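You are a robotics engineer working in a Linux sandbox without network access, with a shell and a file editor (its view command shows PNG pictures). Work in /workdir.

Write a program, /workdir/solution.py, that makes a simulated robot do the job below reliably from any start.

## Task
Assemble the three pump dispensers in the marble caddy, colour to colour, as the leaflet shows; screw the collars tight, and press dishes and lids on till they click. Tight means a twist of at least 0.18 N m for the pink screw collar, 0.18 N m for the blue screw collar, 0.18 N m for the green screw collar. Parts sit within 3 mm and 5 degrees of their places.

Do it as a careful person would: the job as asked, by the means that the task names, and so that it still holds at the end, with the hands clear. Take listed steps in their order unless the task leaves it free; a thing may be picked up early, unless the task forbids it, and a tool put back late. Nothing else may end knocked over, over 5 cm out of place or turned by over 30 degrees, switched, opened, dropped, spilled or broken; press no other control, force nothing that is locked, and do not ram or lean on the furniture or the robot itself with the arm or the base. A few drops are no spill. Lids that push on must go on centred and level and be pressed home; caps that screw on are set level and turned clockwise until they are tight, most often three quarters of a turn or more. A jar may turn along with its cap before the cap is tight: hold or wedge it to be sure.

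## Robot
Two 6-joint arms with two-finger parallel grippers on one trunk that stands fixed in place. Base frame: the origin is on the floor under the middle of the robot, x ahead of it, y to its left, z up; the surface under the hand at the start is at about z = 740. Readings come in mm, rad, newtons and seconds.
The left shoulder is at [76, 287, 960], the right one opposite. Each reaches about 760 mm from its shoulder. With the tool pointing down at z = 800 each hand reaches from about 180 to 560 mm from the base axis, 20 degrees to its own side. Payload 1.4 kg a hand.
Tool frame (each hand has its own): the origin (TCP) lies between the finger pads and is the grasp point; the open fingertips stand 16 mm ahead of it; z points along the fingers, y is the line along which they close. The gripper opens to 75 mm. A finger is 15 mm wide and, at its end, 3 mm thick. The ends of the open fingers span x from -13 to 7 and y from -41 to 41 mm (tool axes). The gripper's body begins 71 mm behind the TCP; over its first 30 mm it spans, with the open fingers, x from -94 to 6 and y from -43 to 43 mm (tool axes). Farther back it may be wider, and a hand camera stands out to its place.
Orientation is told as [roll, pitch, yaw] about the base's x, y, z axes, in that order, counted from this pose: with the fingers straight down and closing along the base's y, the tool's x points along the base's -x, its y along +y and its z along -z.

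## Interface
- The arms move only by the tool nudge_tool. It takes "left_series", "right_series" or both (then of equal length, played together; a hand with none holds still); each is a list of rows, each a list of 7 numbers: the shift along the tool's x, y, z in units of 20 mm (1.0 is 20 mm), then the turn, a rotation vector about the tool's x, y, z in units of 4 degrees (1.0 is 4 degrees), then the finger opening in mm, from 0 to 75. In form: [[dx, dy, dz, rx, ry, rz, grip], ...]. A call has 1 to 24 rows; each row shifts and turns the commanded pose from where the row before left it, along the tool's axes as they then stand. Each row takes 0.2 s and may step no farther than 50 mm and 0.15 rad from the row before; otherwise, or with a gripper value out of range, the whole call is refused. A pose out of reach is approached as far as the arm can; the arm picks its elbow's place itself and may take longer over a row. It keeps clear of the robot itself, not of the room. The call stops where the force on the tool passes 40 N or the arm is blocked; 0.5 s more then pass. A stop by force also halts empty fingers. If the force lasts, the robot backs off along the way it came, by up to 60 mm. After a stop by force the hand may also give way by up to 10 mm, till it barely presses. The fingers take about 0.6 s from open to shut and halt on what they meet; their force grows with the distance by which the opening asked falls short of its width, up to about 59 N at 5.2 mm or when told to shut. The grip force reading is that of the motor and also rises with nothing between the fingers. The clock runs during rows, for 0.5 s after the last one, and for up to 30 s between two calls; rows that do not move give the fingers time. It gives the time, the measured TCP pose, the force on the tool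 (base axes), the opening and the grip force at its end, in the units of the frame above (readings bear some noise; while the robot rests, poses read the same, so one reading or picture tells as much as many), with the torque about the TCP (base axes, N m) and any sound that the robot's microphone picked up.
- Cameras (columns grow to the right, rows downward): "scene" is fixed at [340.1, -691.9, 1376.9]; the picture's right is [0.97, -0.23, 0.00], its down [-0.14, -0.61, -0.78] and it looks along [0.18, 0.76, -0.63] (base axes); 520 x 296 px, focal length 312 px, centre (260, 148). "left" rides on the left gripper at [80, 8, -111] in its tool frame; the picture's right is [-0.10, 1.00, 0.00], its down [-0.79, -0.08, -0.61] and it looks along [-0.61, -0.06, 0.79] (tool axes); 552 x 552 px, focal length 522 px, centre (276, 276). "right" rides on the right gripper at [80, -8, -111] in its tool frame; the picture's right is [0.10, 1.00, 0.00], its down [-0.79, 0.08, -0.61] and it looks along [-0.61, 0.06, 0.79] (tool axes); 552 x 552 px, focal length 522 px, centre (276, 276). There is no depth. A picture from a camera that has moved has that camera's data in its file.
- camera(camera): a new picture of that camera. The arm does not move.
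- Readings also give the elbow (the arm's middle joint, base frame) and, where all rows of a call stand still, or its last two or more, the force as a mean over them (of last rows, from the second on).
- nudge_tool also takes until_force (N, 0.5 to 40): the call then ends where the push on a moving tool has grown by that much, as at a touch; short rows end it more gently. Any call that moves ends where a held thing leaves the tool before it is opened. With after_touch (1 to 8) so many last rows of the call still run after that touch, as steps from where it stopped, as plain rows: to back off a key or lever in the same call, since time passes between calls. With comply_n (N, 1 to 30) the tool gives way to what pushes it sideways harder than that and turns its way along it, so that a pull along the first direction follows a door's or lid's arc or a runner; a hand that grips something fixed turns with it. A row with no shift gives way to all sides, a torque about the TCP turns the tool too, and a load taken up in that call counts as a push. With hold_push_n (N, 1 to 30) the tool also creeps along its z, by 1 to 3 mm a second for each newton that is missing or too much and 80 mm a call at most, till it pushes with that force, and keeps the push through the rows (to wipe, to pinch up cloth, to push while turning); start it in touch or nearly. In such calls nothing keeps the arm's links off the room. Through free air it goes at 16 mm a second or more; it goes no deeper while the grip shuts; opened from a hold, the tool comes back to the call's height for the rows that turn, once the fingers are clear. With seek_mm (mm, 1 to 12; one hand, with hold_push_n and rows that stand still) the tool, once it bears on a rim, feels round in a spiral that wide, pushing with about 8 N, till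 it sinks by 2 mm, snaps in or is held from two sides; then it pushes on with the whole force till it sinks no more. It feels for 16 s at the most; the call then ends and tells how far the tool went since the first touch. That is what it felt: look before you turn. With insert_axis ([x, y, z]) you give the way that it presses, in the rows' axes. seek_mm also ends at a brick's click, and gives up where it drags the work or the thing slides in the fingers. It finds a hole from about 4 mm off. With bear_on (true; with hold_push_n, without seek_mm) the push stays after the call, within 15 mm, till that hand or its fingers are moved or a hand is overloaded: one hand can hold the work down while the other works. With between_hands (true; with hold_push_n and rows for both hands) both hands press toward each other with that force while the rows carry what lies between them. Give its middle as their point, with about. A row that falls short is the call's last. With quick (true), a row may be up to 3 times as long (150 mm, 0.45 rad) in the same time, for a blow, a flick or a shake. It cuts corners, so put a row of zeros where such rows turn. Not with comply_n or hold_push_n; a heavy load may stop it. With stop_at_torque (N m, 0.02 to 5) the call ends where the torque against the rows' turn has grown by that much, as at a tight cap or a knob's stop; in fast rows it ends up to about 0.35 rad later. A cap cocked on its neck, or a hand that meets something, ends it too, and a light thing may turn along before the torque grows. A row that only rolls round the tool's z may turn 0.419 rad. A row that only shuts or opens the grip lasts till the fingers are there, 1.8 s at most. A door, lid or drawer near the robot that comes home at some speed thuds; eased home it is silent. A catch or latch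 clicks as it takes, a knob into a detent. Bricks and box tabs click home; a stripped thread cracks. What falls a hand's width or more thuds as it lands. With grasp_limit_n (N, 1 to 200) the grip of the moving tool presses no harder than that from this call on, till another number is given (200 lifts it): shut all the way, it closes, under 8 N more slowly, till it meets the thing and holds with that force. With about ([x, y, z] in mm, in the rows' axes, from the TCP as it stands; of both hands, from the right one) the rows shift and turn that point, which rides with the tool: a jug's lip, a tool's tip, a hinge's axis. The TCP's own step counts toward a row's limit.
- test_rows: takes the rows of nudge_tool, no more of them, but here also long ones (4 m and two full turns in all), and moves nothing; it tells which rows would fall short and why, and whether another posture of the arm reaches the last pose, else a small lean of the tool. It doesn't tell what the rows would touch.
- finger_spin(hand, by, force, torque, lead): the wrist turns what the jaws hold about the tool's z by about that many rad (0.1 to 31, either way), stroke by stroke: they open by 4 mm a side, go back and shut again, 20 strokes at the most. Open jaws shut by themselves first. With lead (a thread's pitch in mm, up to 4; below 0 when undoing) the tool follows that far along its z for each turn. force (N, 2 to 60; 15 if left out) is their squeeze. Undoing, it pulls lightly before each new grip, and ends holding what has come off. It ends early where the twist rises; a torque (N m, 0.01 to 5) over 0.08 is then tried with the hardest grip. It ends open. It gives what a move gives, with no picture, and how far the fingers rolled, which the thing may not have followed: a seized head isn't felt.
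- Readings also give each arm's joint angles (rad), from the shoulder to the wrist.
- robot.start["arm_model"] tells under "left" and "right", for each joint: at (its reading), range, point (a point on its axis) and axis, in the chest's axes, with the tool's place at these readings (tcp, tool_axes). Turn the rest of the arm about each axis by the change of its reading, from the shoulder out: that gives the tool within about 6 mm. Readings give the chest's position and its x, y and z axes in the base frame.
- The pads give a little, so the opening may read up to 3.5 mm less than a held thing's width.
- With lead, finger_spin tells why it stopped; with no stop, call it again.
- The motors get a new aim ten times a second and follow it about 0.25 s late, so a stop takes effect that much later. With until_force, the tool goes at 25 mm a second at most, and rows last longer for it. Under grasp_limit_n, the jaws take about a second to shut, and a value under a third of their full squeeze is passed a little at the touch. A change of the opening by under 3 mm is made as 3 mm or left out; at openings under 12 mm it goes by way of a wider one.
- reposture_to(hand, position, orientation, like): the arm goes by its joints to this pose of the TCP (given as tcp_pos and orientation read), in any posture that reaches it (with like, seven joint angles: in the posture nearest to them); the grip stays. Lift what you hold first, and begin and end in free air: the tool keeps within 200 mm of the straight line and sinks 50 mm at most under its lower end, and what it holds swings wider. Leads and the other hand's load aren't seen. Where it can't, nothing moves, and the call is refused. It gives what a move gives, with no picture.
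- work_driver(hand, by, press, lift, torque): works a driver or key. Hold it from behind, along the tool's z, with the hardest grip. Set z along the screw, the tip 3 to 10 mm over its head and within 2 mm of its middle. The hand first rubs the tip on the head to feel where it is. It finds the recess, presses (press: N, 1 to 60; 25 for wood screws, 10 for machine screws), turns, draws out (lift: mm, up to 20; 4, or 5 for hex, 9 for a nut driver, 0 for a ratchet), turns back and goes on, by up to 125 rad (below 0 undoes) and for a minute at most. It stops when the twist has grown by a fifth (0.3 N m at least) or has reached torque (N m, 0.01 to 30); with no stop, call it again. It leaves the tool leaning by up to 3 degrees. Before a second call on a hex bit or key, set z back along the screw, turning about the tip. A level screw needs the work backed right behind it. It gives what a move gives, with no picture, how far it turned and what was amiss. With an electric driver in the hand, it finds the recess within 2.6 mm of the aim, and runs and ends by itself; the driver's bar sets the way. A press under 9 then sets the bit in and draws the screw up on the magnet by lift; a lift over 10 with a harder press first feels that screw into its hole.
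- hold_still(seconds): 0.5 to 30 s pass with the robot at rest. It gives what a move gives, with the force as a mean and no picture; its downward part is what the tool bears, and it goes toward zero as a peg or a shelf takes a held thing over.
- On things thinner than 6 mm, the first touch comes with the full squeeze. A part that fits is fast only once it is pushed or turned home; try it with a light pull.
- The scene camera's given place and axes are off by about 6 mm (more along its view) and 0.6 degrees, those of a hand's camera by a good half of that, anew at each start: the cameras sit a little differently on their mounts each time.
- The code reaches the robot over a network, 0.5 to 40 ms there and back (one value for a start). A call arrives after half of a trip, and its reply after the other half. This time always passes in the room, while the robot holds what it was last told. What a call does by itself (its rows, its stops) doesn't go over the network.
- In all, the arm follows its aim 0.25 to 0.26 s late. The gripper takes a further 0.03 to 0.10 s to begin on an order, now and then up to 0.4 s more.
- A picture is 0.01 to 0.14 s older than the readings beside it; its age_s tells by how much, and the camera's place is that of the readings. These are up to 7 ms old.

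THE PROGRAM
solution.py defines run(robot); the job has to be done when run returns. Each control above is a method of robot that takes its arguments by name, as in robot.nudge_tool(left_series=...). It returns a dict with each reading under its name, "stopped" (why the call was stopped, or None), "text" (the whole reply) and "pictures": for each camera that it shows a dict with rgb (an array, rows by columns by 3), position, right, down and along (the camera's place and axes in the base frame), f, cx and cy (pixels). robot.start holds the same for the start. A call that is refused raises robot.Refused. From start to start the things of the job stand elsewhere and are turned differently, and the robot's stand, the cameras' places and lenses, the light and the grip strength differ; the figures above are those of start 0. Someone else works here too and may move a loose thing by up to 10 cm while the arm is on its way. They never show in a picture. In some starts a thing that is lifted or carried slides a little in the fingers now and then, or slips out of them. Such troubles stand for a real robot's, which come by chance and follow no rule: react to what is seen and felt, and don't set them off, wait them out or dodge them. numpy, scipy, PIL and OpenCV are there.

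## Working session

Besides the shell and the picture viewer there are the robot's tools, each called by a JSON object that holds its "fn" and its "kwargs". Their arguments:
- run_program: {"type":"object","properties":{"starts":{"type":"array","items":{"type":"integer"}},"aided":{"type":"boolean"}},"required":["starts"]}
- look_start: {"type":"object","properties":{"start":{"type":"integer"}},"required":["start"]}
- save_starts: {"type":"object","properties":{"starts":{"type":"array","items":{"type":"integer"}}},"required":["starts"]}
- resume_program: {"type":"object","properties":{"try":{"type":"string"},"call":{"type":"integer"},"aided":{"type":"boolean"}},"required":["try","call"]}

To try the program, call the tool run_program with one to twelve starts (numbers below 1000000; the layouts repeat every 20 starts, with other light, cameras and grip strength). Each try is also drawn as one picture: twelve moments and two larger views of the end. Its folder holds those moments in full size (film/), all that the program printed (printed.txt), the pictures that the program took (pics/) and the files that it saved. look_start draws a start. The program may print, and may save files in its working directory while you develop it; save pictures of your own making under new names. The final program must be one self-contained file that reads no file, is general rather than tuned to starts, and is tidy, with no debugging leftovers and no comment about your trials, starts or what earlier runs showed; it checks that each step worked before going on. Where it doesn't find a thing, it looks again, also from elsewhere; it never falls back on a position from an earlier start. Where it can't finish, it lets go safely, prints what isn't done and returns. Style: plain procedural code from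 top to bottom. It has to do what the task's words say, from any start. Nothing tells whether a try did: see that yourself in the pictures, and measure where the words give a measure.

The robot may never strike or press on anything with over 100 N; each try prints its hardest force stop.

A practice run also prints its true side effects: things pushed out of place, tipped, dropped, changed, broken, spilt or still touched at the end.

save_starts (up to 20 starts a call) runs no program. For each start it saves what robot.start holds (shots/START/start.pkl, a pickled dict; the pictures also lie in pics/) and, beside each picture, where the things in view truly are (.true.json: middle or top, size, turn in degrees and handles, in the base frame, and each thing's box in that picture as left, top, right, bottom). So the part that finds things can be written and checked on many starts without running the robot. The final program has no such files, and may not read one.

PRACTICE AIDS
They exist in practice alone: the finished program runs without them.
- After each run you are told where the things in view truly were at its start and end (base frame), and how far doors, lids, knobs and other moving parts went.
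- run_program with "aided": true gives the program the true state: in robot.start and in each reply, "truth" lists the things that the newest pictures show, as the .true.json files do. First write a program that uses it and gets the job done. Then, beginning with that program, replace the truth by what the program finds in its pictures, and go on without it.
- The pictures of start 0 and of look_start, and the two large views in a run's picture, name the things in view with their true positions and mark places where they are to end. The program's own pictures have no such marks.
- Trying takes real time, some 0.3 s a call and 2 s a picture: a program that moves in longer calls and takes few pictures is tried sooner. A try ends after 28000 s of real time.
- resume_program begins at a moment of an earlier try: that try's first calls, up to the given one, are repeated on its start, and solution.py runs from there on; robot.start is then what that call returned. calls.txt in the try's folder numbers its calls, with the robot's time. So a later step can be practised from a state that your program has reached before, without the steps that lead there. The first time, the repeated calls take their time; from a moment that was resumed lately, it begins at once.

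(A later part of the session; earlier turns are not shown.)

```bash
cd /workdir; cat dev/p1.py dev/p2.py
```

```text
"""Assemble three pump dispensers in the caddy: bottles, cores, collars, dishes, lids.

Each hand camera is calibrated on its own fingers and on the caddy.  Parts are then
found and followed by fitting their outlines to the pictures.  Lengths are in mm,
angles in rad, and poses are 4 x 4 matrices in the base frame unless named otherwise.
"""
from itertools import cycle, product
from types import SimpleNamespace as Record

import cv2
import numpy as np
from scipy.spatial import ConvexHull
from scipy.spatial.transform import Rotation

UP = np.array([0.0, 0.0, 1.0])
DEG = np.pi / 180
TABLE_Z, BOARD_Z = 740.0, 748.0
FAR_X = 675.0                       # the leaflet stands beyond this
COLOURS = ("pink", "blue", "green")
TINTS = {"pink": 1, "blue": 2, "green": 3, "steel": 4}
LAST_ROW = 405                      # the gripper's body hides the picture from here on
RANDOM = np.random.default_rng(0)


class Trouble(Exception):
    """A step did not work out."""


# ---------------------------------------------------------------- geometry

def unit(v):
    return v / np.maximum(np.linalg.norm(v, axis=-1, keepdims=True), 1e-9)


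def rot(vector):
    return cv2.Rodrigues(np.asarray(vector, float))[0]


def rotvec(matrix):
    return Rotation.from_matrix(matrix).as_rotvec()


def frame(place=(0, 0, 0), axes=np.eye(3)):
    pose = np.eye(4)
    pose[:3, :3], pose[:3, 3] = axes, place
    return pose


def upright(x, y, z, yaw=0.0):
    return frame((x, y, z), rot((0, 0, yaw)))


def inv(pose):
    return frame(-pose[:3, :3].T @ pose[:3, 3], pose[:3, :3].T)


def carry(pose, points):
    return np.asarray(points, float) @ pose[:3, :3].T + pose[:3, 3]


def bump(pose, step):
    """The pose shifted by step[:3] and turned about its own origin by step[3:]."""
    return frame(pose[:3, 3] + step[:3], rot(step[3:]) @ pose[:3, :3])


def gap(a, b):
    """The step that bumps b into a."""
    return np.r_[a[:3, 3] - b[:3, 3], rotvec(a[:3, :3] @ b[:3, :3].T)]


def distance(a, b):
    return np.linalg.norm(a[:3, 3] - b[:3, 3])


def raised(pose, height):
    return frame(height * UP) @ pose


def yaw_of(pose):
    return np.arctan2(-pose[0, 1], pose[1, 1])


def lean_of(pose):
    return np.arccos(np.clip(pose[2, 2], -1, 1))


def pitch_of(pose, yaw):
    """How far the pose leans toward a heading."""
    ahead, _, up = pose[:3, 2] @ rot(UP * yaw)
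    return np.arctan2(ahead, up)


def standing(pose):
    """The pose without its lean, if that is slight."""
    return upright(*pose[:3, 3], yaw_of(pose)) if lean_of(pose) < 6 * DEG else pose


def wrapped(angle, period=2 * np.pi):
    return (angle + period / 2) % period - period / 2


# ---------------------------------------------------------------- shapes
# A shape has edge samples (point, direction, the normals of its two faces, whether it
# shows only as an outline, whether it lies in a hole, length), convex solids that hide
# what is behind them, and points at which its colour shows.

def ring(half_x, half_y, radius, z, n=4, at=(0, 0)):
    """A rounded rectangle, or a circle if the radius fills it."""
    points = []
    for k, (sx, sy) in enumerate(((1, 1), (-1, 1), (-1, -1), (1, -1))):
        t = (k + np.arange(n + (half_x > radius)) / n) * np.pi / 2
        points.append(np.c_[at[0] + sx * (half_x - radius) + radius * np.cos(t),
                            at[1] + sy * (half_y - radius) + radius * np.sin(t), np.full(len(t), z)])
    return np.vstack(points)


def circle(radius, z, n=12):
    return ring(radius, radius, radius, z, n)


def square(half, z, at=(0, 0)):
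    return np.array([(at[0] + sx * half, at[1] + sy * half, z) for sx, sy in ((1, 1), (-1, 1), (-1, -1), (1, -1))])


def segments(a, b, face1, face2, outline=False, sunk=False, step=2.0):
    length = np.linalg.norm(b - a, axis=1)
    count = np.maximum(np.round(length / step), 1).astype(int)
    i = np.repeat(np.arange(len(a)), count)
    t = (np.arange(len(i)) - np.repeat(np.cumsum(count) - count, count) + 0.5) / count[i]
    ones = np.ones((len(a), 1))
    rest = np.c_[unit(b - a), face1 * ones, face2 * ones, outline * ones, sunk * ones, length / count]
    return np.c_[a[i] + t[:, None] * (b - a)[i], rest[i]]


def loop(points, face1, face2=None, **how):
    return segments(points, np.roll(points, -1, 0), face1, face1 if face2 is None else face2, **how)


def inward(points):
    return unit(np.cross(UP, np.roll(points, -1, 0) - points))


def stack(rings, kinds, step=2.0):
    """Edges of a body given by rings from the foot up; a ring is an (o)utline, a (c)rease or unseen (-)."""
    faces = [unit(np.cross(np.roll(a + b, -1, 0) - a - b, b - a + np.roll(b - a, -1, 0)))
             for a, b in zip(rings, rings[1:])]
    edges = [loop(points, below, above, outline=kind == "o", step=step)
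             for points, below, above, kind in zip(rings, [-UP] + faces, faces + [UP], kinds) if kind != "-"]
    edges += [segments(a, b, np.roll(face, 1, 0), face, outline=True, step=step)
              for a, b, face in zip(rings, rings[1:], faces) if b[0, 2] - a[0, 2] > 2.5]
    return np.vstack(edges)


def solid(*points):
    planes = ConvexHull(np.vstack(points)).equations
    return planes[np.unique(np.round(planes, 2), axis=0, return_index=True)[1]]


def lathe(profile, kinds, pieces, spots, extra=()):
    edges = stack([circle(r, z) for r, z in profile], kinds)
    solids = [solid(*[circle(*profile[k], 5) for k in piece]) for piece in pieces]
    return Record(edges=np.vstack([edges, *extra]), solids=solids, spots=np.vstack(spots), height=profile[-1][1],
                  radius=max(r for r, _ in profile), round=True, play=0.0)


def funnel(lip, bore, face):
    """Edges of a chamfered hole in an end face."""
    return np.vstack([loop(lip, face, unit(inward(lip) + face), outline=True), loop(bore, unit(inward(bore) + face), sunk=True)])


def bottle_shape():
    body = [ring(23.0, 23.0, 4.4, 0), ring(24.1, 24.1, 5.5, 1.4), ring(24.1, 24.1, 5.5, 64.8), ring(19.5, 19.5, 1, 69.9)]
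    label = np.array([(24.1, -18.1, 34.6), (24.1, 18.1, 34.6), (24.1, 18.1, 48.9), (24.1, -18.1, 48.9)])
    turns = [rot(UP * k * np.pi / 2) for k in range(4)]
    shape = lathe([(14, 69.9), (14, 79.8), (12.5, 81.9)], "-oo", [(0, 1, 2)], [square(17, 68), square(8, 69)],
                  [stack(body, "oooo"), funnel(circle(9.1, 81.9), circle(7.8, 80.4), UP)]
                  + [loop(label @ turn.T, turn[:, 0]) for turn in turns])
    shape.solids.append(solid(*body))
    shape.radius, shape.round = 31.0, False
    return shape


def caddy_shape():
    body = [ring(110, 42, 7.8, 0.6, 6), ring(110, 42, 7.8, 25, 6), ring(109, 41, 6.8, 26, 6)]
    edges = [stack(body, "ooo", step=3)]
    for x in WELLS:
        lip, neck = square(25.9, 26, (x, WELL_Y)), square(24.3, 24.3, (x, WELL_Y))
        edges += [loop(ring(19.9, 4.95, 4, 26.1, at=(x, STRIPE_Y)), UP),
                  loop(lip, UP, unit(inward(lip) + UP), outline=True, step=3),
                  loop(neck, inward(neck), sunk=True, step=3)]
    spots = np.array([(x + dx, STRIPE_Y, 26) for x in WELLS for dx in (-12, 0, 12)], float)
    return Record(edges=np.vstack(edges), solids=[solid(*body)], spots=spots, height=26.0, radius=118.0, round=False, play=0.0)


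def finger_shape(opening):
    """Both fingers in the tool frame, as the hand camera sees them."""
    rim = np.array([(6.19, 17.88, -37.24), (5.91, 7.55, -11.77), (5.86, 2.65, 15.73), (5.01, 0.16, 15.76),
                    (-5.3, 0.13, 15.57), (-17.78, 0.15, 1.85), (-32.49, 1.13, -14.47)])
    root = np.array([(6, 3, -70), (6, 30, -70), (-80, 4, -70), (-5.3, 2.6, 15.5)])
    edges, solids = [], []
    for side in (-1, 1):
        points, back = (p * (1, side, 1) + (0, side * opening / 2, 0) for p in (rim, root))
        edges.append(segments(points[:-1], points[1:], -UP, -UP))
        solids += [solid(points[1:], [(6, side * (opening / 2 + 0.7), -12)]),
                   solid(points[[0, 1, 6]], back[:3], [(6, side * (opening / 2 + 0.7), -12)])]
    return Record(edges=np.vstack(edges), solids=solids, round=False, play=0.0)


def joined(shape, part, place):
    """The shape with a part fitted onto it at a place."""
    edges = np.c_[part.edges[:, :3] + place, part.edges[:, 3:]]
    solids = [np.c_[planes[:, :3], planes[:, 3] - planes[:, :3] @ place] for planes in part.solids]
    return Record(**{**vars(shape), "edges": np.vstack([shape.edges, edges]), "solids": shape.solids + solids,
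                     "height": max(shape.height, part.height + place[2]), "play": 0.35})


def middle_of(shape, pose):
    return carry(pose, UP * shape.height / 2)


def lowest(shape, pose):
    return carry(pose, shape.edges[:, :3])[:, 2].min()


def resting(shape, pitch, yaw):
    """The pose in which a shape rests over the origin with its top pitched over toward yaw."""
    pose = frame(axes=rot(UP * yaw) @ rot((0, pitch, 0)))
    return frame((*-middle_of(shape, pose)[:2], -lowest(shape, pose))) @ pose


WELLS, WELL_Y, WELL_FLOOR, STRIPE_Y = (-68.05, 0.0, 68.05), 4.0, 8.0, -32.1
SHAPES = {
    "caddy": caddy_shape(),
    "rail": Record(solids=[solid(ring(115, 14, 1, 0), ring(115, 14, 1, 36))], height=36.0),
    "bottle": bottle_shape(),
    "core": lathe([(3, 0), (3, 49.8), (4.1, 49.8), (7.4, 52.9), (7.4, 62), (12.8, 62), (12.8, 63.8), (6.4, 63.8),
                   (6.4, 80.8), (3.95, 80.8), (3.95, 89), (3.05, 89.8)], "o-oo-oo-o-oo",
                  [(0, 1), (2, 3, 4), (5, 6), (7, 8), (9, 10, 11)], [circle(8, 63, 1), circle(2, 71, 1)]),
    "collar": lathe([(18.75, 0.2), (18.75, 13.3), (16.55, 13.3), (16.55, 18), (15.55, 19.85)], "co-oo",
                    [(0, 1), (2, 3, 4)], [circle(12, 18, 2)],
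                    [loop(circle(6.95, 19.85), UP), funnel(circle(15.5, 0.2), circle(14.4, 1.3), -UP)]),
    "dish": lathe([(7.05, 0.1), (7.05, 8.9), (14.8, 8.9), (14.8, 18)], "c-co", [(0, 1), (2, 3)], [circle(7, 18, 2)],
                  [loop(circle(14.05, 18), UP, inward(circle(14.05, 18)), outline=True)]),
    "lid": lathe([(19.05, 0.2), (19.05, 36), (18, 38.05)], "ooo", [(0, 1, 2)], [circle(12, 36, 1), circle(12, 12, 1)],
                 [funnel(circle(18.15, 0.2), circle(16.7, 1.5), -UP)]),
}

# Per kind: the height on the part at which it is gripped and its width there; its height over
# its base's foot when it first meets the base, when it comes to rest on it, and when it is home;
# how far off the middle it may be as it meets the base; the push (N) that takes it home; and
# the pitches (degrees from upright) at which it can lie on the table.
PARTS = {
    "bottle": Record(grip=55.0, width=48.2, meets=26.0, rests=WELL_FLOOR, home=WELL_FLOOR, slack=1.5, push=5, lies=(0, 90)),
    "core": Record(grip=79.0, width=12.8, meets=82.0, rests=20.0, home=20.0, slack=2.5, push=4, lies=(81,)),
    "collar": Record(grip=14.5, width=37.5, meets=92.0, rests=79.7, home=72.3, slack=1.3, push=4, lies=(0, 90, 180)),
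    "dish": Record(grip=15.0, width=29.6, meets=109.8, rests=102.7, home=101.6, slack=1.0, push=14, lies=(0, 49, 90, 180)),
    "lid": Record(grip=22.0, width=38.1, meets=119.6, rests=87.2, home=86.0, slack=1.5, push=17, lies=(0, 90, 180)),
}


# ---------------------------------------------------------------- vision

def develop(view, rgb):
    """Give a view its picture, the picture's colour classes and its distance to edges in 8 directions."""
    rgb = rgb.astype(np.float32)
    smooth = cv2.GaussianBlur(rgb, (0, 0), 1.1)
    r, g, b = np.moveaxis(smooth + 6, 2, 0)
    tint = np.zeros(r.shape, np.uint8)
    tint[(smooth.max(2) - smooth.min(2) < 0.4 * smooth.max(2))] = TINTS["steel"]
    tint[(g < 0.83 * r) & (b > 1.02 * g)] = TINTS["pink"]
    tint[(r < 0.7 * b) & (g < 0.92 * b)] = TINTS["blue"]
    tint[np.maximum(r, b) < 0.8 * g] = TINTS["green"]
    dx, dy = (cv2.Sobel(np.sqrt(smooth + 10), -1, *axis) for axis in ((1, 0), (0, 1)))
    xx, xy, yy = (dx * dx).sum(2), (dx * dy).sum(2), (dy * dy).sum(2)
    angle, strength = 0.5 * np.arctan2(2 * xy, xx - yy), 100 * np.sqrt(xx + yy)
    edge = cv2.Canny((strength * np.cos(angle)).astype(np.int16), (strength * np.sin(angle)).astype(np.int16),
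                     110, 200, L2gradient=True) > 0
    near = np.stack([cv2.distanceTransform((~edge | (np.cos(2 * angle - k * np.pi / 4) < 0.7)).astype(np.uint8),
                                           cv2.DIST_L2, 3) for k in range(8)])
    view.image, view.tint, view.near = cv2.GaussianBlur(rgb, (0, 0), 0.7), tint, np.minimum(near, 99)
    return view


def pixels(view, points):
    seen = (points - view.pose[:3, 3]) @ view.pose[:3, :3]
    return seen[..., :2] / np.maximum(seen[..., 2:], 1) * view.f + view.centre


def in_picture(view, at):
    return (at > 4).all(-1) & (at < (2 * view.centre[0] - 4, LAST_ROW)).all(-1)


def lookup(table, at, *layer):
    at = np.clip(np.round(at).astype(int), 0, np.array(table.shape[:-3:-1]) - 1)
    return table[(*layer, at[..., 1], at[..., 0])]


def hidden(planes, points, eye, margin):
    """Whether a convex solid, grown by the margin, lies between each point and the eye."""
    a = points @ planes[:, :3].T + planes[:, 3] - margin
    b = planes[:, :3] @ eye + planes[:, 3] - margin
    t = a / np.where(np.abs(a - b) < 1e-9, 1e-9, a - b)
    return np.maximum(np.where(a > b, t, 0).max(1), 0) < np.minimum(np.where(a < b, t, 1).min(1), 1)


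def screened(view, points, screens):
    """Whether any of the screens (shape, pose, margin) hides each point."""
    covered = np.zeros(len(points), bool)
    for shape, pose, margin in list(view.screens) + list(screens):
        back = inv(pose)
        for planes in shape.solids:
            covered |= hidden(planes, carry(back, points), carry(back, view.pose[:3, 3]), margin)
    return covered


def outline(view, shape, pose, screens=()):
    """The edge samples that the camera can see: base points, pixels, picture normals and weights."""
    edges, eye = shape.edges, carry(inv(pose), view.pose[:3, 3])
    ray = unit(eye - edges[:, :3])
    face1, face2 = (edges[:, 6:9] * ray).sum(1), (edges[:, 9:12] * ray).sum(1)
    shown = np.where(edges[:, 12] > 0, face1 * face2 < 0, np.maximum(face1, face2) > 0.1)
    shown &= in_picture(view, pixels(view, carry(pose, edges[:, :3])))
    edges, ray = edges[shown], ray[shown]
    start = edges[:, :3] + ray * np.where(edges[:, 13:14] > 0, 1.8 / np.maximum(np.abs(ray[:, 2:]), 0.25), 0.3)
    shown = ~screened(view, carry(pose, edges[:, :3]), screens)
    for planes in shape.solids:
        shown &= ~hidden(planes, start, eye, -0.1)
    edges = edges[shown]
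    points = carry(pose, edges[:, :3])
    at = pixels(view, points)
    along = pixels(view, points + 0.1 * edges[:, 3:6] @ pose[:3, :3].T) - at
    weight = np.minimum(10 * np.linalg.norm(along, axis=1) * edges[:, 14], 6) / 6
    return points, at, unit(along)[:, ::-1] * (-1, 1), weight


def direction_bins(normals):
    return np.round(np.arctan2(normals[:, 1], normals[:, 0]) * 8 / np.pi).astype(int) % 8


def nearest_edges(view, at, normals, reach):
    """For each sample, how far along its normal the likeliest edge lies, and that edge's strength."""
< truncated lines 342-387 >
...)
    steps = RANDOM.normal(size=(600, 6)) * spread
    for blur in (8, 6, 4, 3, 2.5, 2, 2):
        moved = prior[:3, 3] + steps[:, None, :3] + arms @ Rotation.from_rotvec(steps[:, 3:]).as_matrix().swapaxes(1, 2)
        misses = lookup(view.near, pixels(view, moved), bins)
        merit = (1 / (1 + (misses / blur) ** 2)).mean(1) - 0.002 * ((steps / spread) ** 2).sum(1)
        best = steps[np.argsort(-merit)[:20]]
        scatter = (best - best.mean(0))[RANDOM.integers(20, size=(2, 280))]
        steps = np.vstack([best, best[RANDOM.integers(10, size=280)] + 0.5 * (scatter[0] - scatter[1])
                           + RANDOM.normal(size=(280, 6)) * spread * 0.015 * blur])
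    return bump(prior, best[0])


def merit_of(fit):
    return fit.quality * fit.support ** 0.2


def locate(view, shape, prior, spread, screens=(), tries=3):
    """The best fit of a shape near the prior pose."""
    fits = [refine(view, shape, prior, prior, spread, screens)]
    for _ in range(tries):
        if max(fit.quality for fit in fits) > 0.9:
            break
        fits.append(refine(view, shape, coarse(view, shape, prior, spread, screens), prior, spread, screens))
    return max(fits, key=merit_of)


def tint_share(view, shape, pose, tint, screens=()):
    """The share of the shape's unhidden colour spots that show the tint; 0.5 if all are hidden."""
    points = carry(pose, shape.spots)
    at = pixels(view, points)
    shown = in_picture(view, at) & ~screened(view, points, screens)
    return (lookup(view.tint, at) == tint)[shown].mean() if shown.any() else 0.5


def scan(view, shape, tint, middle, reach, rests, count):
    """The likeliest poses of a shape that rests in one of these ways on the level of middle, within reach of it."""
    offsets = np.stack(np.meshgrid(np.arange(-21, 22, 3.0), np.arange(-21, 22, 3.0), [0.0]), -1).reshape(-1, 3)
    tiles = np.arange(-np.ceil(reach / 45 - 0.5), np.ceil(reach / 45 + 0.5)) * 45
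    found = []
    for dx in tiles:
        for dy in tiles:
            for rest in rests:
                pose = frame(np.add(middle, (dx, dy, 0))) @ rest
                at = pixels(view, carry(pose, shape.spots) + offsets[:, None])
                share = ((lookup(view.tint, at) == tint) & in_picture(view, at)).mean(1)
                if share.max() < 0.45:
                    continue
                points, _, normals, weight = outline(view, shape, pose)
                if weight.sum() < 12:
                    continue
                shifts, share = offsets[share >= 0.45], share[share >= 0.45]
                misses = lookup(view.near, pixels(view, points + shifts[:, None]), direction_bins(normals))
                merit = 1 / (1 + (misses / 4) ** 2) @ weight / (weight.sum() + 10) + 0.3 * share
                found.append((merit.max(), frame(shifts[merit.argmax()]) @ pose))
    poses = []
    for _, pose in sorted(found, key=lambda item: -item[0]):
        if len(poses) < count and all(distance(pose, other) > 10 or lean_of(inv(pose) @ other) > 0.6 for other in poses):
            poses.append(pose)
    return poses


# ---------------------------------------------------------------- arms
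# The readings come from the motors.  An arm's errors (joint offsets, sag under gravity,
# and small misplacements of its base and its tool) turn them into the true tool pose.

JOINTS = [0, 1, 3, 4, 5, 6]         # the readings also list a joint that the arm doesn't have
DOWN = np.diag([-1.0, 1.0, -1.0])
LINK_WEIGHTS = np.array([0, 13.7, 9.8, 4.4, 3.4, 5.9]) / 1000
ERROR_DOUBT = np.r_[[0.03] * 6, [1e-6, 0.002, 0.002, 0.006, 0.008, 0.002], [2.0] * 3, [0.008] * 3, [0.7] * 3, [0.004] * 3]
JOINT_PLAY = 0.0015
STIFFNESS = np.array([80, 80, 80, 10, 10, 10]) * 1000.0     # N mm / rad
PINCH = np.array([-2.0, 0.0, 7.0])  # where the fingers hold a part, in the tool frame


def nearest_rotation(columns):
    return Rotation.from_matrix(np.transpose(columns)).as_matrix()


def picture_pose(picture):
    return frame(picture["position"], nearest_rotation([picture[axis] for axis in ("right", "down", "along")]))


def read_pose(reply, side):
    return frame(reply[side + "_tcp_pos"], Rotation.from_euler("xyz", reply[side + "_orientation"]).as_matrix() @ DOWN)


def make_arm(robot, side):
    start = robot.start
    model = {key: np.array(value) for key, value in start["arm_model"][side].items()}
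    chest = frame(start["chest position"], nearest_rotation(start["chest axes"]))
    mount = inv(read_pose(start, side)) @ picture_pose(start["pictures"][side])
    arm = Record(robot=robot, side=side, sign=1 if side == "left" else -1, rest=model["at"][JOINTS],
                 limits=model["range"][JOINTS] + (0.03, -0.03), pivots=carry(chest, model["point"][JOINTS]),
                 axes=unit(model["axis"][JOINTS]) @ chest[:3, :3].T, given_mount=mount, mount=mount,
                 rest_tool=chest @ frame(model["tcp"], nearest_rotation(model["tool_axes"])),
                 errors=np.zeros(24), white=np.ones(3), grip=75.0, held=None, heard="")
    note_reply(arm, start)
    arm.aim, arm.lag = arm.q, np.zeros(6)
    return arm


def forward(arm, q):
    """The tool pose at these joint angles, its rate of change per joint, and the joints' places."""
    pose, axes, pivots = np.eye(4), np.empty((6, 3)), np.empty((6, 3))
    for k in range(6):
        axes[k], pivots[k] = pose[:3, :3] @ arm.axes[k], carry(pose, arm.pivots[k])
        turn = rot(arm.axes[k] * (q[k] - arm.rest[k]))
        pose = pose @ frame(arm.pivots[k] - turn @ arm.pivots[k], turn)
    pose = pose @ arm.rest_tool
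    return pose, np.c_[np.cross(axes, pose[:3, 3] - pivots), axes].T, pivots


def gravity_torques(arm, q):
    pose, rates, pivots = forward(arm, q)
    middles = np.vstack([(pivots[:3] + pivots[1:4]) / 2, pivots[4:], carry(pose, (-44, 0, -100))])
    return np.array([LINK_WEIGHTS[k:] @ np.cross(UP, middles[k:] - pivots[k]) @ rates[3:, k] for k in range(6)])


def true_chain(arm, q):
    """The true tool pose at these joint readings, and its rate of change per joint."""
    offsets, sag, base, tool = arm.errors.reshape(4, 6)
    pose, rates, _ = forward(arm, q + offsets + sag * gravity_torques(arm, q))
    foot = frame(arm.pivots[0])
    return bump(foot, base) @ inv(foot) @ pose @ bump(np.eye(4), tool), rates


def tool_pose(arm):
    return true_chain(arm, arm.q)[0]


def solve_joints(arm, goal, q, chain=forward):
    """The joint angles near q at which the chain reaches the goal, or None."""
    scale = np.array([1, 1, 1, 200, 200, 200])
    for _ in range(25):
        pose, rates = chain(arm, q)[:2]
        miss, rates = gap(goal, pose) * scale, rates * scale[:, None]
        if np.linalg.norm(miss) < 0.02:
            return q
        change = np.linalg.solve(rates.T @ rates + 4 * np.eye(6), rates.T @ miss)
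        q = np.clip(q + change * min(1, 0.4 / np.abs(change).max()), *arm.limits.T)
    return None


def note_pose(arm, pose):
    q = solve_joints(arm, pose, arm.q)
    if q is not None:
        arm.q = q


def note_reply(arm, reply):
    arm.reply, arm.q = reply, np.array(reply[arm.side + "_joint angles"])[JOINTS]
    arm.opening, arm.heard = reply[arm.side + "_opening"], arm.heard + str(reply.get("heard") or "")
    note_pose(arm, read_pose(reply, arm.side))


def view_from(arm, tool):
    """The camera's view at a tool pose, in which the fingers hide what is behind them."""
    lens = arm.robot.start["pictures"][arm.side]
    return Record(pose=tool @ arm.mount, f=lens["f"], centre=np.array([lens["cx"], lens["cy"]]) - 0.5,
                  screens=[(finger_shape(arm.opening), tool, 0.7)])


def look(arm):
    picture = arm.robot.camera(camera=arm.side)["pictures"][arm.side]
    note_pose(arm, picture_pose(picture) @ inv(arm.given_mount))
    return develop(view_from(arm, tool_pose(arm)), picture["rgb"] / arm.white)


def leeway(arm, q):
    """How far the joints are from their ends, from a stretched elbow, and from folding the hand onto the body."""
    folded = min(2.9 - 0.55 * q[3], 2.6) - 2.5 * max(q[0] - 0.9, 0)
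    return min((q - arm.limits[:, 0]).min(), (arm.limits[:, 1] - q).min(), q[2] - 0.5, folded - q[2])


def posture(arm, tool):
    """The joint readings for a tool pose that the arm reaches with ease, or None."""
    if np.linalg.norm(tool[:3, 3] - arm.pivots[1]) > 760:
        return None
    seed = np.array([-arm.sign * bearing(arm, tool[:3, 3]), 0.6, 1.4, 0.5, 1.57, 0])
    q = solve_joints(arm, tool, seed)
    q = None if q is None else solve_joints(arm, tool, q, true_chain)
    return q if q is not None and leeway(arm, q) > 0.02 else None


def joint_path(arm, q, goals, step=30.0):
    """Joint readings along straight lines from q through the goals, or None where the arm can't follow."""
    path, here = [q], true_chain(arm, q)[0]
    for goal in goals:
        way = gap(goal, here)
        count = int(max(np.linalg.norm(way[:3]) / step, np.linalg.norm(way[3:]) / 0.12)) + 1
        for k in range(count):
            path.append(solve_joints(arm, bump(here, way * (k + 1) / count), path[-1], true_chain))
            if path[-1] is None:
                return None
        here = goal
    return path[1:]


def yielding(arm, q):
    """How far each joint's aim has to lead it for the fingers to press straight down with one newton."""
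    tool, rates, _ = forward(arm, q)
    return rates.T @ np.r_[-UP, np.cross(tool[:3, :3] @ PINCH, -UP)] / STIFFNESS


def send(arm, rows, **options):
    """Run rows on the arm; why they ended early, or None."""
    try:
        note_reply(arm, arm.robot.nudge_tool(**{arm.side + "_series": rows}, **options))
    except arm.robot.Refused as refusal:
        return str(refusal)
    return arm.reply["stopped"] or ("out of reach" if "out of reach" in arm.reply["text"] else None)


def follow(arm, path, push=0.0, **options):
    """Lead the joints along a path, pressing down with push (N, or one value for each step); the reason for a stop."""
    pushes = np.broadcast_to(push, len(path))
    aims = [arm.aim] + [q + arm.lag + force * yielding(arm, q) for q, force in zip(path, pushes)]
    rows = []
    for a, b in zip(aims, aims[1:]):
        way = gap(forward(arm, b)[0], forward(arm, a)[0])
        count = int(max(np.linalg.norm(way[:3]) / 45, np.linalg.norm(way[3:]) / 0.14, np.abs(b - a)[:4].max() / 0.12)) + 1
        poses = [forward(arm, q)[0] for q in np.linspace(a, b, count + 1)]
        steps = [inv(start) @ end for start, end in zip(poses, poses[1:])]
        rows += [[*(s[:3, 3] / 20).tolist(), *(rotvec(s[:3, :3]) / (4 * DEG)).tolist(), float(arm.grip)] for s in steps]
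    for k in range(0, len(rows), 24):
        stop = send(arm, rows[k:k + 24], **options)
        if stop:
            arm.aim = arm.q
            return stop
    arm.aim = aims[-1]
    return None


def checked(arm, path):
    """The path with a pause at its end."""
    if path is None:
        raise Trouble(f"the {arm.side} hand can't reach that far")
    return path + path[-1:]


def glide(arm, path):
    """Lead the joints through free air, and learn how far they trail their aims."""
    stop = follow(arm, checked(arm, path))
    if stop or distance(true_chain(arm, path[-1])[0], tool_pose(arm)) > 25:
        arm.lag = np.zeros(6)
        raise Trouble(f"the {arm.side} hand did not get through ({stop or 'held back'})")
    arm.lag = arm.aim - arm.q


def move(arm, *goals, step=30.0):
    glide(arm, joint_path(arm, arm.q, goals, step))


def hand_axes(tilt, yaw, roll=0.0):
    """Tool axes with the fingers pitched forward by tilt from straight down, heading along yaw."""
    return rot(UP * yaw) @ rot((0, -tilt, 0)) @ rot((roll, 0, 0)) @ DOWN


def bearing(arm, point):
    return np.arctan2(*(np.asarray(point)[:2] - arm.pivots[0, :2])[::-1])


def viewpoint(arm, point, away, tilt, swing, roll=0.0):
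    """The tool pose that shows the point in the clear part of the picture; swing counts from the arm's bearing."""
    axes = hand_axes(tilt, bearing(arm, point) + swing, roll)
    return frame(point - axes @ (away * np.array([-0.42, 0, 0.907]) + arm.given_mount[:3, 3]), axes)


# ---------------------------------------------------------------- calibration

def lever(point, pivot, axes=np.eye(3)):
    """How a shift and turn about the pivot, along the given axes, move a frame at the point."""
    return np.block([[axes, np.cross(axes.T, point - pivot).T], [np.zeros((3, 3)), axes]])


def fit_mount(arm, view, mounts):
    """Place the camera on the hand by the outline of the fingers."""
    given = view.pose @ inv(arm.given_mount)
    bare, fingers = Record(**{**vars(view), "screens": []}), finger_shape(arm.opening)
    spread = (4, 4, 4, 0.005, 0.005, 0.005)
    fit = refine(bare, fingers, view.pose @ inv(arm.mount), given, spread)
    if fit.quality < 0.85:
        fit = locate(bare, fingers, given, spread, tries=6)
    if fit.quality > 0.85:
        mounts.append(gap(inv(fit.pose) @ view.pose, arm.given_mount))
        arm.mount = bump(arm.given_mount, np.median(mounts, axis=0))
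        view.screens = [(fingers, view.pose @ inv(arm.mount), 0.7)]


def fit_errors(arm, sightings):
    """Fit the arm's errors to sightings of the caddy; its pose, and how badly each sighting agrees."""
    arm.errors = np.zeros(24)
    first = true_chain(arm, sightings[0].q)[0] @ arm.mount @ sightings[0].seen
    caddy = upright(first[0, 3], first[1, 3], TABLE_Z, yaw_of(first))
    slides = np.eye(6)[:, [0, 1, 5]]
    stiffness = np.diag(np.r_[ERROR_DOUBT ** -2, 0, 0, 0])
    for _ in range(4):
        normal, pull, misfits = stiffness.copy(), stiffness @ np.r_[arm.errors, 0, 0, 0], []
        for sighting in sightings:
            tool, rates = true_chain(arm, sighting.q)
            seen = tool @ arm.mount @ sighting.seen
            joints = lever(seen[:3, 3], tool[:3, 3]) @ rates
            slopes = np.c_[joints, joints * gravity_torques(arm, sighting.q), lever(seen[:3, 3], arm.pivots[0]),
                           lever(seen[:3, 3], tool[:3, 3], tool[:3, :3]), -slides]
            trust = np.linalg.inv(sighting.doubt + JOINT_PLAY ** 2 * joints @ joints.T + np.diag([0.05] * 3 + [1e-6] * 3))
            miss = gap(seen, caddy)
            normal, pull = normal + slopes.T @ trust @ slopes, pull + slopes.T @ trust @ miss
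            misfits.append(np.sqrt(miss @ trust @ miss / 6))
        change = -np.linalg.solve(normal, pull)
        arm.errors, caddy = arm.errors + change[:24], bump(caddy, slides @ change[24:])
    return caddy, np.array(misfits)


def fit_white(arm, view, caddy):
    """Take the marble of the caddy as the camera's white."""
    points = carry(caddy, [(x, y, 26) for x in (-102, -34, 34, 102) for y in (-20, 0, 20)])
    at = pixels(view, points)
    at = at[in_picture(view, at) & ~screened(view, points, ())]
    if len(at) > 4:
        colour = np.median([lookup(view.image[..., k], at) for k in range(3)], axis=1)
        arm.white = arm.white * colour / colour[1]
```

```bash
cd /workdir; sed -n 338,392p dev/p1.py; cat dev/p3.py
```

```text
def nearest_edges(view, at, normals, reach):
    """For each sample, how far along its normal the likeliest edge lies, and that edge's strength."""
    steps = np.arange(-reach - 1, reach + 1.01, 0.5)
    line = at[:, None] + steps[None, :, None] * normals[:, None]
    across = (normals[:, ::-1] * (1, -1))[:, None]
    shade = sum(cv2.remap(view.image, (line + k * across).astype(np.float32), None, cv2.INTER_LINEAR,
                          borderMode=cv2.BORDER_REPLICATE) for k in (-1.5, 0, 1.5)) / 3
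    slope, steps = np.linalg.norm(shade[:, 2:] - shade[:, :-2], axis=2), steps[2:-2]
    before, middle, after = slope[:, :-2], slope[:, 1:-1], slope[:, 2:]
    merit = np.where((middle > before) & (middle >= after), np.sqrt(middle) * np.exp(-(steps / reach) ** 2), 0)
    best = np.arange(len(at)), merit.argmax(1)
    fine = 0.25 * (before - after)[best] / np.minimum((before - 2 * middle + after)[best], -1e-6)
    found = merit[best] > 0
    return (steps[best[1]] + fine) * found, middle[best] * found


def refine(view, shape, pose, prior, spread, screens=(), reaches=(5, 3, 2, 2)):
    """Least-squares fit of a shape's pose to the picture's edges; spread is the prior's doubt per axis."""
    stiffness = np.diag(np.asarray(spread, float) ** -2)
    for reach in reaches:
        points, at, normals, weight = outline(view, shape, pose, screens)
        if weight.sum() < 10:
            return Record(pose=pose, quality=0.0, support=0.0, doubt=np.diag(np.square(spread)))
        offset, strength = nearest_edges(view, at, normals, reach)
        seen = carry(inv(view.pose), points)
        pull = view.f * np.c_[normals, -(normals * seen[:, :2]).sum(1) / seen[:, 2]] / seen[:, 2:] @ view.pose[:3, :3].T
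        slopes = np.c_[pull, np.cross(points - pose[:3, 3], pull)]
        step, strayed = np.zeros(6), gap(pose, prior)
        for scale in reach * np.array([0.8, 0.6, 0.4, 0.3, 0.25]):
            trust = weight * strength ** 2 / (strength ** 2 + 64) / (1 + ((offset - slopes @ step) / scale) ** 2) ** 2
            weighted = slopes.T * trust * (2 / reach) ** 2
            step = np.linalg.solve(weighted @ slopes + stiffness, weighted @ offset - stiffness @ strayed)
        pose = bump(pose, step)
    agree = weight * (np.abs(offset - slopes @ step) < 1.0 + shape.play * view.f / seen[:, 2]) * (strength > 3)
    every, agreed = ((pull.T * w) @ pull + np.eye(3) for w in (weight, agree))
    weakest = np.linalg.eigvals(np.linalg.solve(every, agreed)).real.min()
    return Record(pose=pose, quality=0.5 * (weakest + agree.sum() / weight.sum()), support=agree.sum(),
                  doubt=np.linalg.inv(weighted @ slopes + stiffness))


def coarse(view, shape, prior, spread, screens):
    """Home in on the pose by drawing many near the prior and keeping those that lie best on edges."""
    points, at, normals, weight = outline(view, shape, prior, screens)
    if len(points) < 12:
        return prior
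    some = RANDOM.choice(len(points), 120, p=weight / weight.sum())
    arms, bins = points[some] - prior[:3, 3], direction_bins(normals[some])
    spread = np.asarray(spread, float)
    steps = RANDOM.normal(size=(600, 6)) * spread
    for blur in (8, 6, 4, 3, 2.5, 2, 2):
        moved = prior[:3, 3] + steps[:, None, :3] + arms @ Rotation.from_rotvec(steps[:, 3:]).as_matrix().swapaxes(1, 2)
        misses = lookup(view.near, pixels(view, moved), bins)
        merit = (1 / (1 + (misses / blur) ** 2)).mean(1) - 0.002 * ((steps / spread) ** 2).sum(1)


# ---------------------------------------------------------------- things
# A part is loose, held, or seated on its base, and fast once it is clicked or screwed home.
# Once it is fitted for good, its shape becomes part of its bottle's and it has no pose of its own.

KINDS = ("bottle", "core", "collar", "dish", "lid")


def make_thing(kind, colour, tint):
    return Record(kind=kind, colour=colour, name=f"{colour} {kind}".strip(), shape=SHAPES[kind], tint=tint, pose=None,
                  side="left" if kind in KINDS[:2] else "right", seated=False, fast=False, fitted=False,
                  handled=False, failures=0, last_place=upright(440, 270 if kind in KINDS[:2] else -270, 0))


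def make_things():
    things = {(kind, colour): make_thing(kind, colour, TINTS["steel" if kind == "dish" else colour])
              for kind in KINDS for colour in COLOURS}
    things["caddy"] = make_thing("caddy", "", np.repeat([TINTS[colour] for colour in COLOURS], 3))
    things["rail"] = make_thing("rail", "", None)
    return things


def others(things, *spared):
    return [other for other in things.values() if other.pose is not None and not any(other is thing for thing in spared)]


def base_of(things, thing):
    return things["caddy"] if thing.kind == "bottle" else things["bottle", thing.colour]


def home_of(thing):
    """Where the part belongs, in its base's frame."""
    x, y = (WELLS[COLOURS.index(thing.colour)], WELL_Y) if thing.kind == "bottle" else (0, 0)
    return np.array([x, y, PARTS[thing.kind].home])


def seat_of(things, thing):
    return base_of(things, thing).pose @ frame(home_of(thing))


def offset_of(things, thing):
    """How far the part is beside its seat, how far above it, and how much it leans on it."""
    pose = inv(seat_of(things, thing)) @ thing.pose
    return np.linalg.norm(pose[:2, 3]), pose[2, 3], lean_of(pose)


def fitted_bottles(things):
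    return [things["bottle", colour] for colour in COLOURS if things["bottle", colour].fitted]


def stand_of(things):
    """The caddy and the bottles that are fitted in it, as one thing."""
    stand = Record(**vars(things["caddy"]))
    for bottle in fitted_bottles(things):
        stand.shape = joined(stand.shape, bottle.shape, home_of(bottle))
    return stand


def place_stand(things, pose):
    things["caddy"].pose = pose
    for bottle in fitted_bottles(things):
        bottle.pose = seat_of(things, bottle)


# ---------------------------------------------------------------- routes

def hand_points(opening):
    """Points on the fingers, the gripper's body and the camera, in the tool frame, each with a radius."""
    finger = np.array([(0, 1.5, 13, 3), (-15, 1.5, 2, 2), (3, 4, -10, 4), (-30, 2, -14, 2), (-3, 9, -37, 9),
                       (-55, 10, -45, 10), (-88, 4, -68, 4), (-4, 18, -64, 11)])
    fingers = [finger * (1, side, 1, 1) + (0, side * opening / 2, 0, 0) for side in (-1, 1)]
    body = [(x, y, -91, 20) for x in (-14, -44, -74) for y in (-40, 0, 40)]
    return np.vstack([*fingers, body, [(25, 0, -122, 10), (55, 0, -121, 12), (86, -8, -119, 17), (86, 8, -119, 17)]])


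def safe_height(things, held):
    """The level that clears all that stands on the table."""
    return 15 + max([BOARD_Z + 92] + [middle_of(other.shape, other.pose)[2] + other.shape.height / 2
                                       for other in others(things, held)])


def cleared(arm, things, tool):
    """The tool pose, raised until the hand and what it holds pass over everything."""
    hand = hand_points(arm.opening)
    level = (carry(tool, hand[:, :3])[:, 2] - hand[:, 3]).min()
    if arm.held is not None:
        level = min(level, lowest(arm.held.shape, tool @ arm.hold))
    return raised(tool, max(0, safe_height(things, arm.held) - level))


def way_up(arm, things):
    """Joint readings for rising clear of everything, straight up or else also toward the shoulder; or None."""
    here = tool_pose(arm)
    clear, inward = cleared(arm, things, here), rot(UP * bearing(arm, here[:3, 3])) @ (-1, 0, 0)
    if distance(clear, here) < 3:
        return [arm.q]
    free = raised(here, min(distance(clear, here), 30))
    return next(filter(None, (joint_path(arm, arm.q, [free, frame(pull * inward) @ clear], 15) for pull in (0, 20, 50, 100))), None)


def route(arm, things, goal):
    """Joint readings for the way up, over everything and straight down to the goal, or None."""
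    top, up = posture(arm, cleared(arm, things, goal)), way_up(arm, things)
    if top is None or up is None or posture(arm, goal) is None:
        return None
    over = [solve_joints(arm, cleared(arm, things, true_chain(arm, q)[0]), q, true_chain)
            for q in np.linspace(up[-1], top, int(np.abs(top - up[-1]).max() / 0.08) + 2)]
    down = joint_path(arm, top, [goal], 20.0)
    return None if down is None or any(q is None for q in over) else up + over + [top] + down


def travel(arm, things, goal):
    glide(arm, route(arm, things, goal))


def rise(arm, things):
    glide(arm, way_up(arm, things))


def park(arm, things):
    """Take the hand to its own side, out of the way."""
    rest = frame((300, arm.sign * 330, 985), hand_axes(15 * DEG, 0))
    if distance(rest, tool_pose(arm)) > 40:
        travel(arm, things, rest)


# ---------------------------------------------------------------- finding things

LEVELS = {"caddy": (TABLE_Z,), "core": (BOARD_Z + 2,)}
HEADINGS = {"caddy": np.arange(-130, -49, 4) * DEG, "bottle": np.arange(0, 90, 15) * DEG}
# Where to look, as mm ahead and outward of a point and degrees of swing.
SEARCH = ((0, 0, 0), (-20, 110, -10), (0, 60, 30), (0, -40, -30), (60, 30, -10), (-60, 30, 10),
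          (0, -130, 0), (-90, -80, -15), (90, -80, 15))
CLOSER = ((0, 0, -45), (0, 0, 0), (0, 0, 45))


def screens_of(obstacles):
    return [(other.shape, other.pose, 0.3) for other in obstacles]


def sight(view, obstacles, thing, shift, lean):
    """Update the thing's pose if the view shows it where it is expected, give or take shift and lean."""
    spread = (shift, shift, shift, lean, lean, lean if thing.shape.round else max(lean, 0.01 * (1 + shift)))
    fit = locate(view, thing.shape, thing.pose, spread, screens_of(obstacles))
    if fit.quality < 0.55 or fit.support < 11:
        return False
    thing.pose = fit.pose
    return True


def has_tint(view, things, thing):
    """Whether the thing shows its colour; a dish mirrors any colour."""
    return thing.kind == "dish" or tint_share(view, thing.shape, thing.pose, thing.tint, screens_of(others(things, thing))) >= 0.5


def sight_base(view, things, thing, lean=0.02):
    """Update the poses of the caddy and its bottles, and last that of the part's own base, if the view shows them."""
    stand, base = stand_of(things), base_of(things, thing)
    stand.pose, obstacles = standing(stand.pose), others(things, things["caddy"], *fitted_bottles(things))
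    seen = sight(view, obstacles, stand, 2, 0.008) or sight(view, obstacles, stand, 6, 0.015)
    if seen:
        place_stand(things, stand.pose)
    return base.kind == "bottle" and sight(view, others(things, base), base, 0.7 if seen else 2, lean) or seen


def sight_seated(view, things, thing, height):
    """Update the part's pose if the view shows it on its base, about that high over its seat."""
    guess = Record(**{**vars(thing), "pose": raised(seat_of(things, thing), max(height, 0))})
    if not any(sight(view, others(things, thing), guess, *doubt) for doubt in ((1.5, 0.02), (4, 0.08), (6, 0.25))):
        return False
    thing.pose, part = guess.pose, PARTS[thing.kind]
    aside, height, lean = offset_of(things, thing)
    thing.seated = thing.fast or aside < 4 and height < part.rests - part.home + 3 and lean < 7 * DEG
    return True


def borne_out(view, obstacles, thing, shape, guesses, spread):
    """The good fits of a loose thing's shape near these guesses, but for those on others of its kind; the best first."""
    screens = screens_of(obstacles)
    taken = [middle_of(other.shape, other.pose) for other in obstacles if other.kind == thing.kind]
    fits = [locate(view, shape, guess, spread, screens, tries=int(spread[0]) // 2) for guess in guesses
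            if all(np.linalg.norm(middle_of(shape, guess) - place) > 20 for place in taken)]
    return sorted((fit for fit in fits if fit.quality > 0.65 and fit.support > 18
                   and tint_share(view, shape, fit.pose, thing.tint, screens) > 0.6), key=merit_of, reverse=True)


def spot(view, obstacles, thing, middle, reach, doubt=2.0):
    """The fit of a loose thing that stands upright within reach of middle, or None."""
    shape, rests = thing.shape, [upright(0, 0, 0, yaw) for yaw in HEADINGS.get(thing.kind, (0.0,))]
    if thing.kind == "core":        # its rail hides its lower end
        shape = Record(**{**vars(shape), "edges": shape.edges[shape.edges[:, 2] > SHAPES["rail"].height]})
    guesses = [guess for level in LEVELS.get(thing.kind, (BOARD_Z, TABLE_Z))
               for guess in scan(view, shape, thing.tint, (*middle[:2], level), reach, rests, 6)]
    spread = (3 + doubt, 3 + doubt, doubt, 0.004 * doubt, 0.004 * doubt, 0.001 if shape.round else 0.1)
    return next(iter(borne_out(view, obstacles, thing, shape, guesses, spread)), None)


def views_around(arm, things, middle, stops=SEARCH, away=340):
    """Views of the table about a point, from one side after another."""
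    for ahead, outward, swing in stops + RANDOM.normal(size=(len(stops), 3)) * 4:
        point = np.array([middle[0] + ahead, middle[1] + arm.sign * outward, BOARD_Z + 20])
        goals = (cleared(arm, things, viewpoint(arm, point, away, tilt * DEG, swing * DEG)) for tilt in (12, 22, 32, 42))
        path = next(filter(None, (route(arm, things, goal) for goal in goals)), None)
        if path:
            glide(arm, path)
            yield look(arm), point


def calibrate(arm, things):
    """Look at the caddy from many sides until the last sightings agree on the arm's errors."""
    note_reply(arm, arm.robot.hold_still(seconds=1.0))
    picture = arm.robot.camera(camera=arm.side)["pictures"][arm.side]
    arm.given_mount = arm.mount = inv(read_pose(arm.reply, arm.side)) @ picture_pose(picture)
    caddy, mounts, sightings = things["caddy"], [], []
    known = caddy.pose
    stances = [(300, 15, 10, 0), (235, 30, -25, 6), (220, 35, -50, -6), (230, 18, -35, -8), (220, 35, 10, 0),
               (230, 28, 45, 8), (240, 15, 25, -5), (215, 40, 30, -6)]
    for k in range(40):
        away, *angles = stances[k % len(stances) if sightings else 0] * np.array([1, DEG, DEG * arm.sign, DEG])
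        middle = np.array([480.0, 0, TABLE_Z]) if caddy.pose is None else caddy.pose[:3, 3]
        if not sightings:
            middle = middle + (*SEARCH[k % len(SEARCH)][:2], 0)
        goals = (viewpoint(arm, middle + 20 * UP, away, angles[0] + more * DEG, *angles[1:]) for more in (0, 10, 20))
        path = next(filter(None, (route(arm, things, raised(goal, max(0, 840 - goal[2, 3]))) for goal in goals)), None)
        if path is None:
            continue
        glide(arm, path)
        view = look(arm)
        fit_mount(arm, view, mounts)
        doubt = 8.0 if len(sightings) < 3 else 3.0
        fit = None if caddy.pose is None else locate(view, caddy.shape, caddy.pose, doubt * np.repeat([1.2, 0.004], 3), tries=5)
        if fit is None or fit.quality < 0.75:
            fit = spot(view, [], caddy, middle, 160, doubt)
        if fit is None:
            continue
        fit_white(arm, view, fit.pose)
        sightings.append(Record(q=arm.q, seen=inv(view.pose) @ fit.pose, doubt=fit.doubt))
        caddy.pose, misfits = fit_errors(arm, sightings)
        while misfits.max() > 2.5:
            del sightings[0]
            caddy.pose, misfits = fit_errors(arm, sightings)
        if len(sightings) >= 8 and mounts:
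            if known is not None and distance(known, caddy.pose) < 45:      # let both arms agree on its place
                arm.errors[12:15] += known[:3, 3] - caddy.pose[:3, 3]
                caddy.pose = frame(known[:3, 3], caddy.pose[:3, :3])
            return
    raise Trouble(f"the {arm.side} camera could not be calibrated on the caddy")


def survey(arm, things, middle, wanted):
    """Look for loose parts about a point."""
    for thing in wanted:
        thing.pose = None
    for view, point in views_around(arm, things, middle):
        for thing in wanted:
            fit = spot(view, others(things), thing, point, 200) if thing.pose is None else None
            thing.pose = fit.pose if fit else thing.pose
        if all(thing.pose is not None for thing in wanted):
            break
    cores = np.array([thing.pose[:2, 3] for thing in others(things) if thing.kind == "core"])
    if things["rail"].pose is None and len(cores) == 3:
        along = np.linalg.svd(cores - cores.mean(0))[2][0]
        things["rail"].pose = upright(*cores.mean(0), BOARD_Z, np.arctan2(along[1], along[0]))


def find_caddy(arm, things):
    """Find the caddy afresh, with what stands in it; the view that shows it."""
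    stand = stand_of(things)
    for view, point in views_around(arm, things, stand.pose[:3, 3]):
        held = [] if arm.held is None else [Record(**{**vars(arm.held), "pose": tool_pose(arm) @ arm.hold})]
        fit = spot(view, held, stand, point, 160, 3.0)
        if fit:
            for thing in others(things):
                thing.pose = fit.pose @ inv(stand.pose) @ thing.pose if thing.seated else thing.pose
            place_stand(things, fit.pose)
            return view
    raise Trouble("the caddy can't be found")


def examine(arm, things, thing, poses):
    """Which of these poses of a part, either way up, holds best in closer views from several sides; or None."""
    shape, screens = thing.shape, screens_of(others(things, thing))
    poses = poses + [pose @ frame(UP * shape.height, rot((0, np.pi, 0))) for pose in poses]
    merits, seen = np.zeros(len(poses)), np.zeros(len(poses))
    for view, _ in views_around(arm, things, middle_of(shape, poses[0]), CLOSER, 260):
        for k, pose in enumerate(poses):
            fit = locate(view, shape, pose, (5, 5, 5, 0.1, 0.1, 0.1), screens, tries=2)
            merits[k] += merit_of(fit)
            if fit.quality > 0.65:
                poses[k], seen[k] = fit.pose, seen[k] + 1
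    return poses[merits.argmax()] if seen[merits.argmax()] else None


def search(arm, things, thing, middle):
    """Look about a point for a part that may have fallen and may lie in any way."""
    shape, thing.pose = thing.shape, None
    yaws = {pitch: np.arange(0, 360, 15) if pitch % 180 else np.arange(0, 1 if shape.round else 90, 15)
            for pitch in PARTS[thing.kind].lies}
    rests = [resting(shape, pitch * DEG, yaw * DEG) for pitch in yaws for yaw in yaws[pitch]]
    for view, point in views_around(arm, things, middle):
        guesses = scan(view, shape, thing.tint, (*point[:2], BOARD_Z), 200, rests, 30)
        fits = borne_out(view, others(things), thing, shape, guesses, (6, 6, 8, 0.12, 0.12, 0.12))
        if fits:
            thing.pose = examine(arm, things, thing, [fit.pose for fit in fits if distance(fit.pose, fits[0].pose) < 60][:3])
        if thing.pose is not None:
            return


def find_part(arm, things, thing):
    """Find a part that is not in the hand: on its base if it was last seen there, or else loose."""
    middle = thing.last_place[:2, 3] if thing.pose is None else thing.pose[:2, 3]
    if thing.pose is not None and offset_of(things, thing)[0] < 30:
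        part, height = PARTS[thing.kind], offset_of(things, thing)[1]
        view = find_caddy(arm, things)
        if any(sight_seated(view, things, thing, level) for level in (height, part.rests - part.home, part.meets - part.home)):
            return
    thing.seated = thing.fast = False
    thing.pose, thing.last_place = None, upright(*middle, 0)
    if not thing.handled or thing.kind == "core":
        survey(arm, things, middle, [thing])
    if thing.pose is None:
        search(arm, things, thing, middle + RANDOM.normal(size=2) * 25 * max(thing.failures - 1, 0))
```

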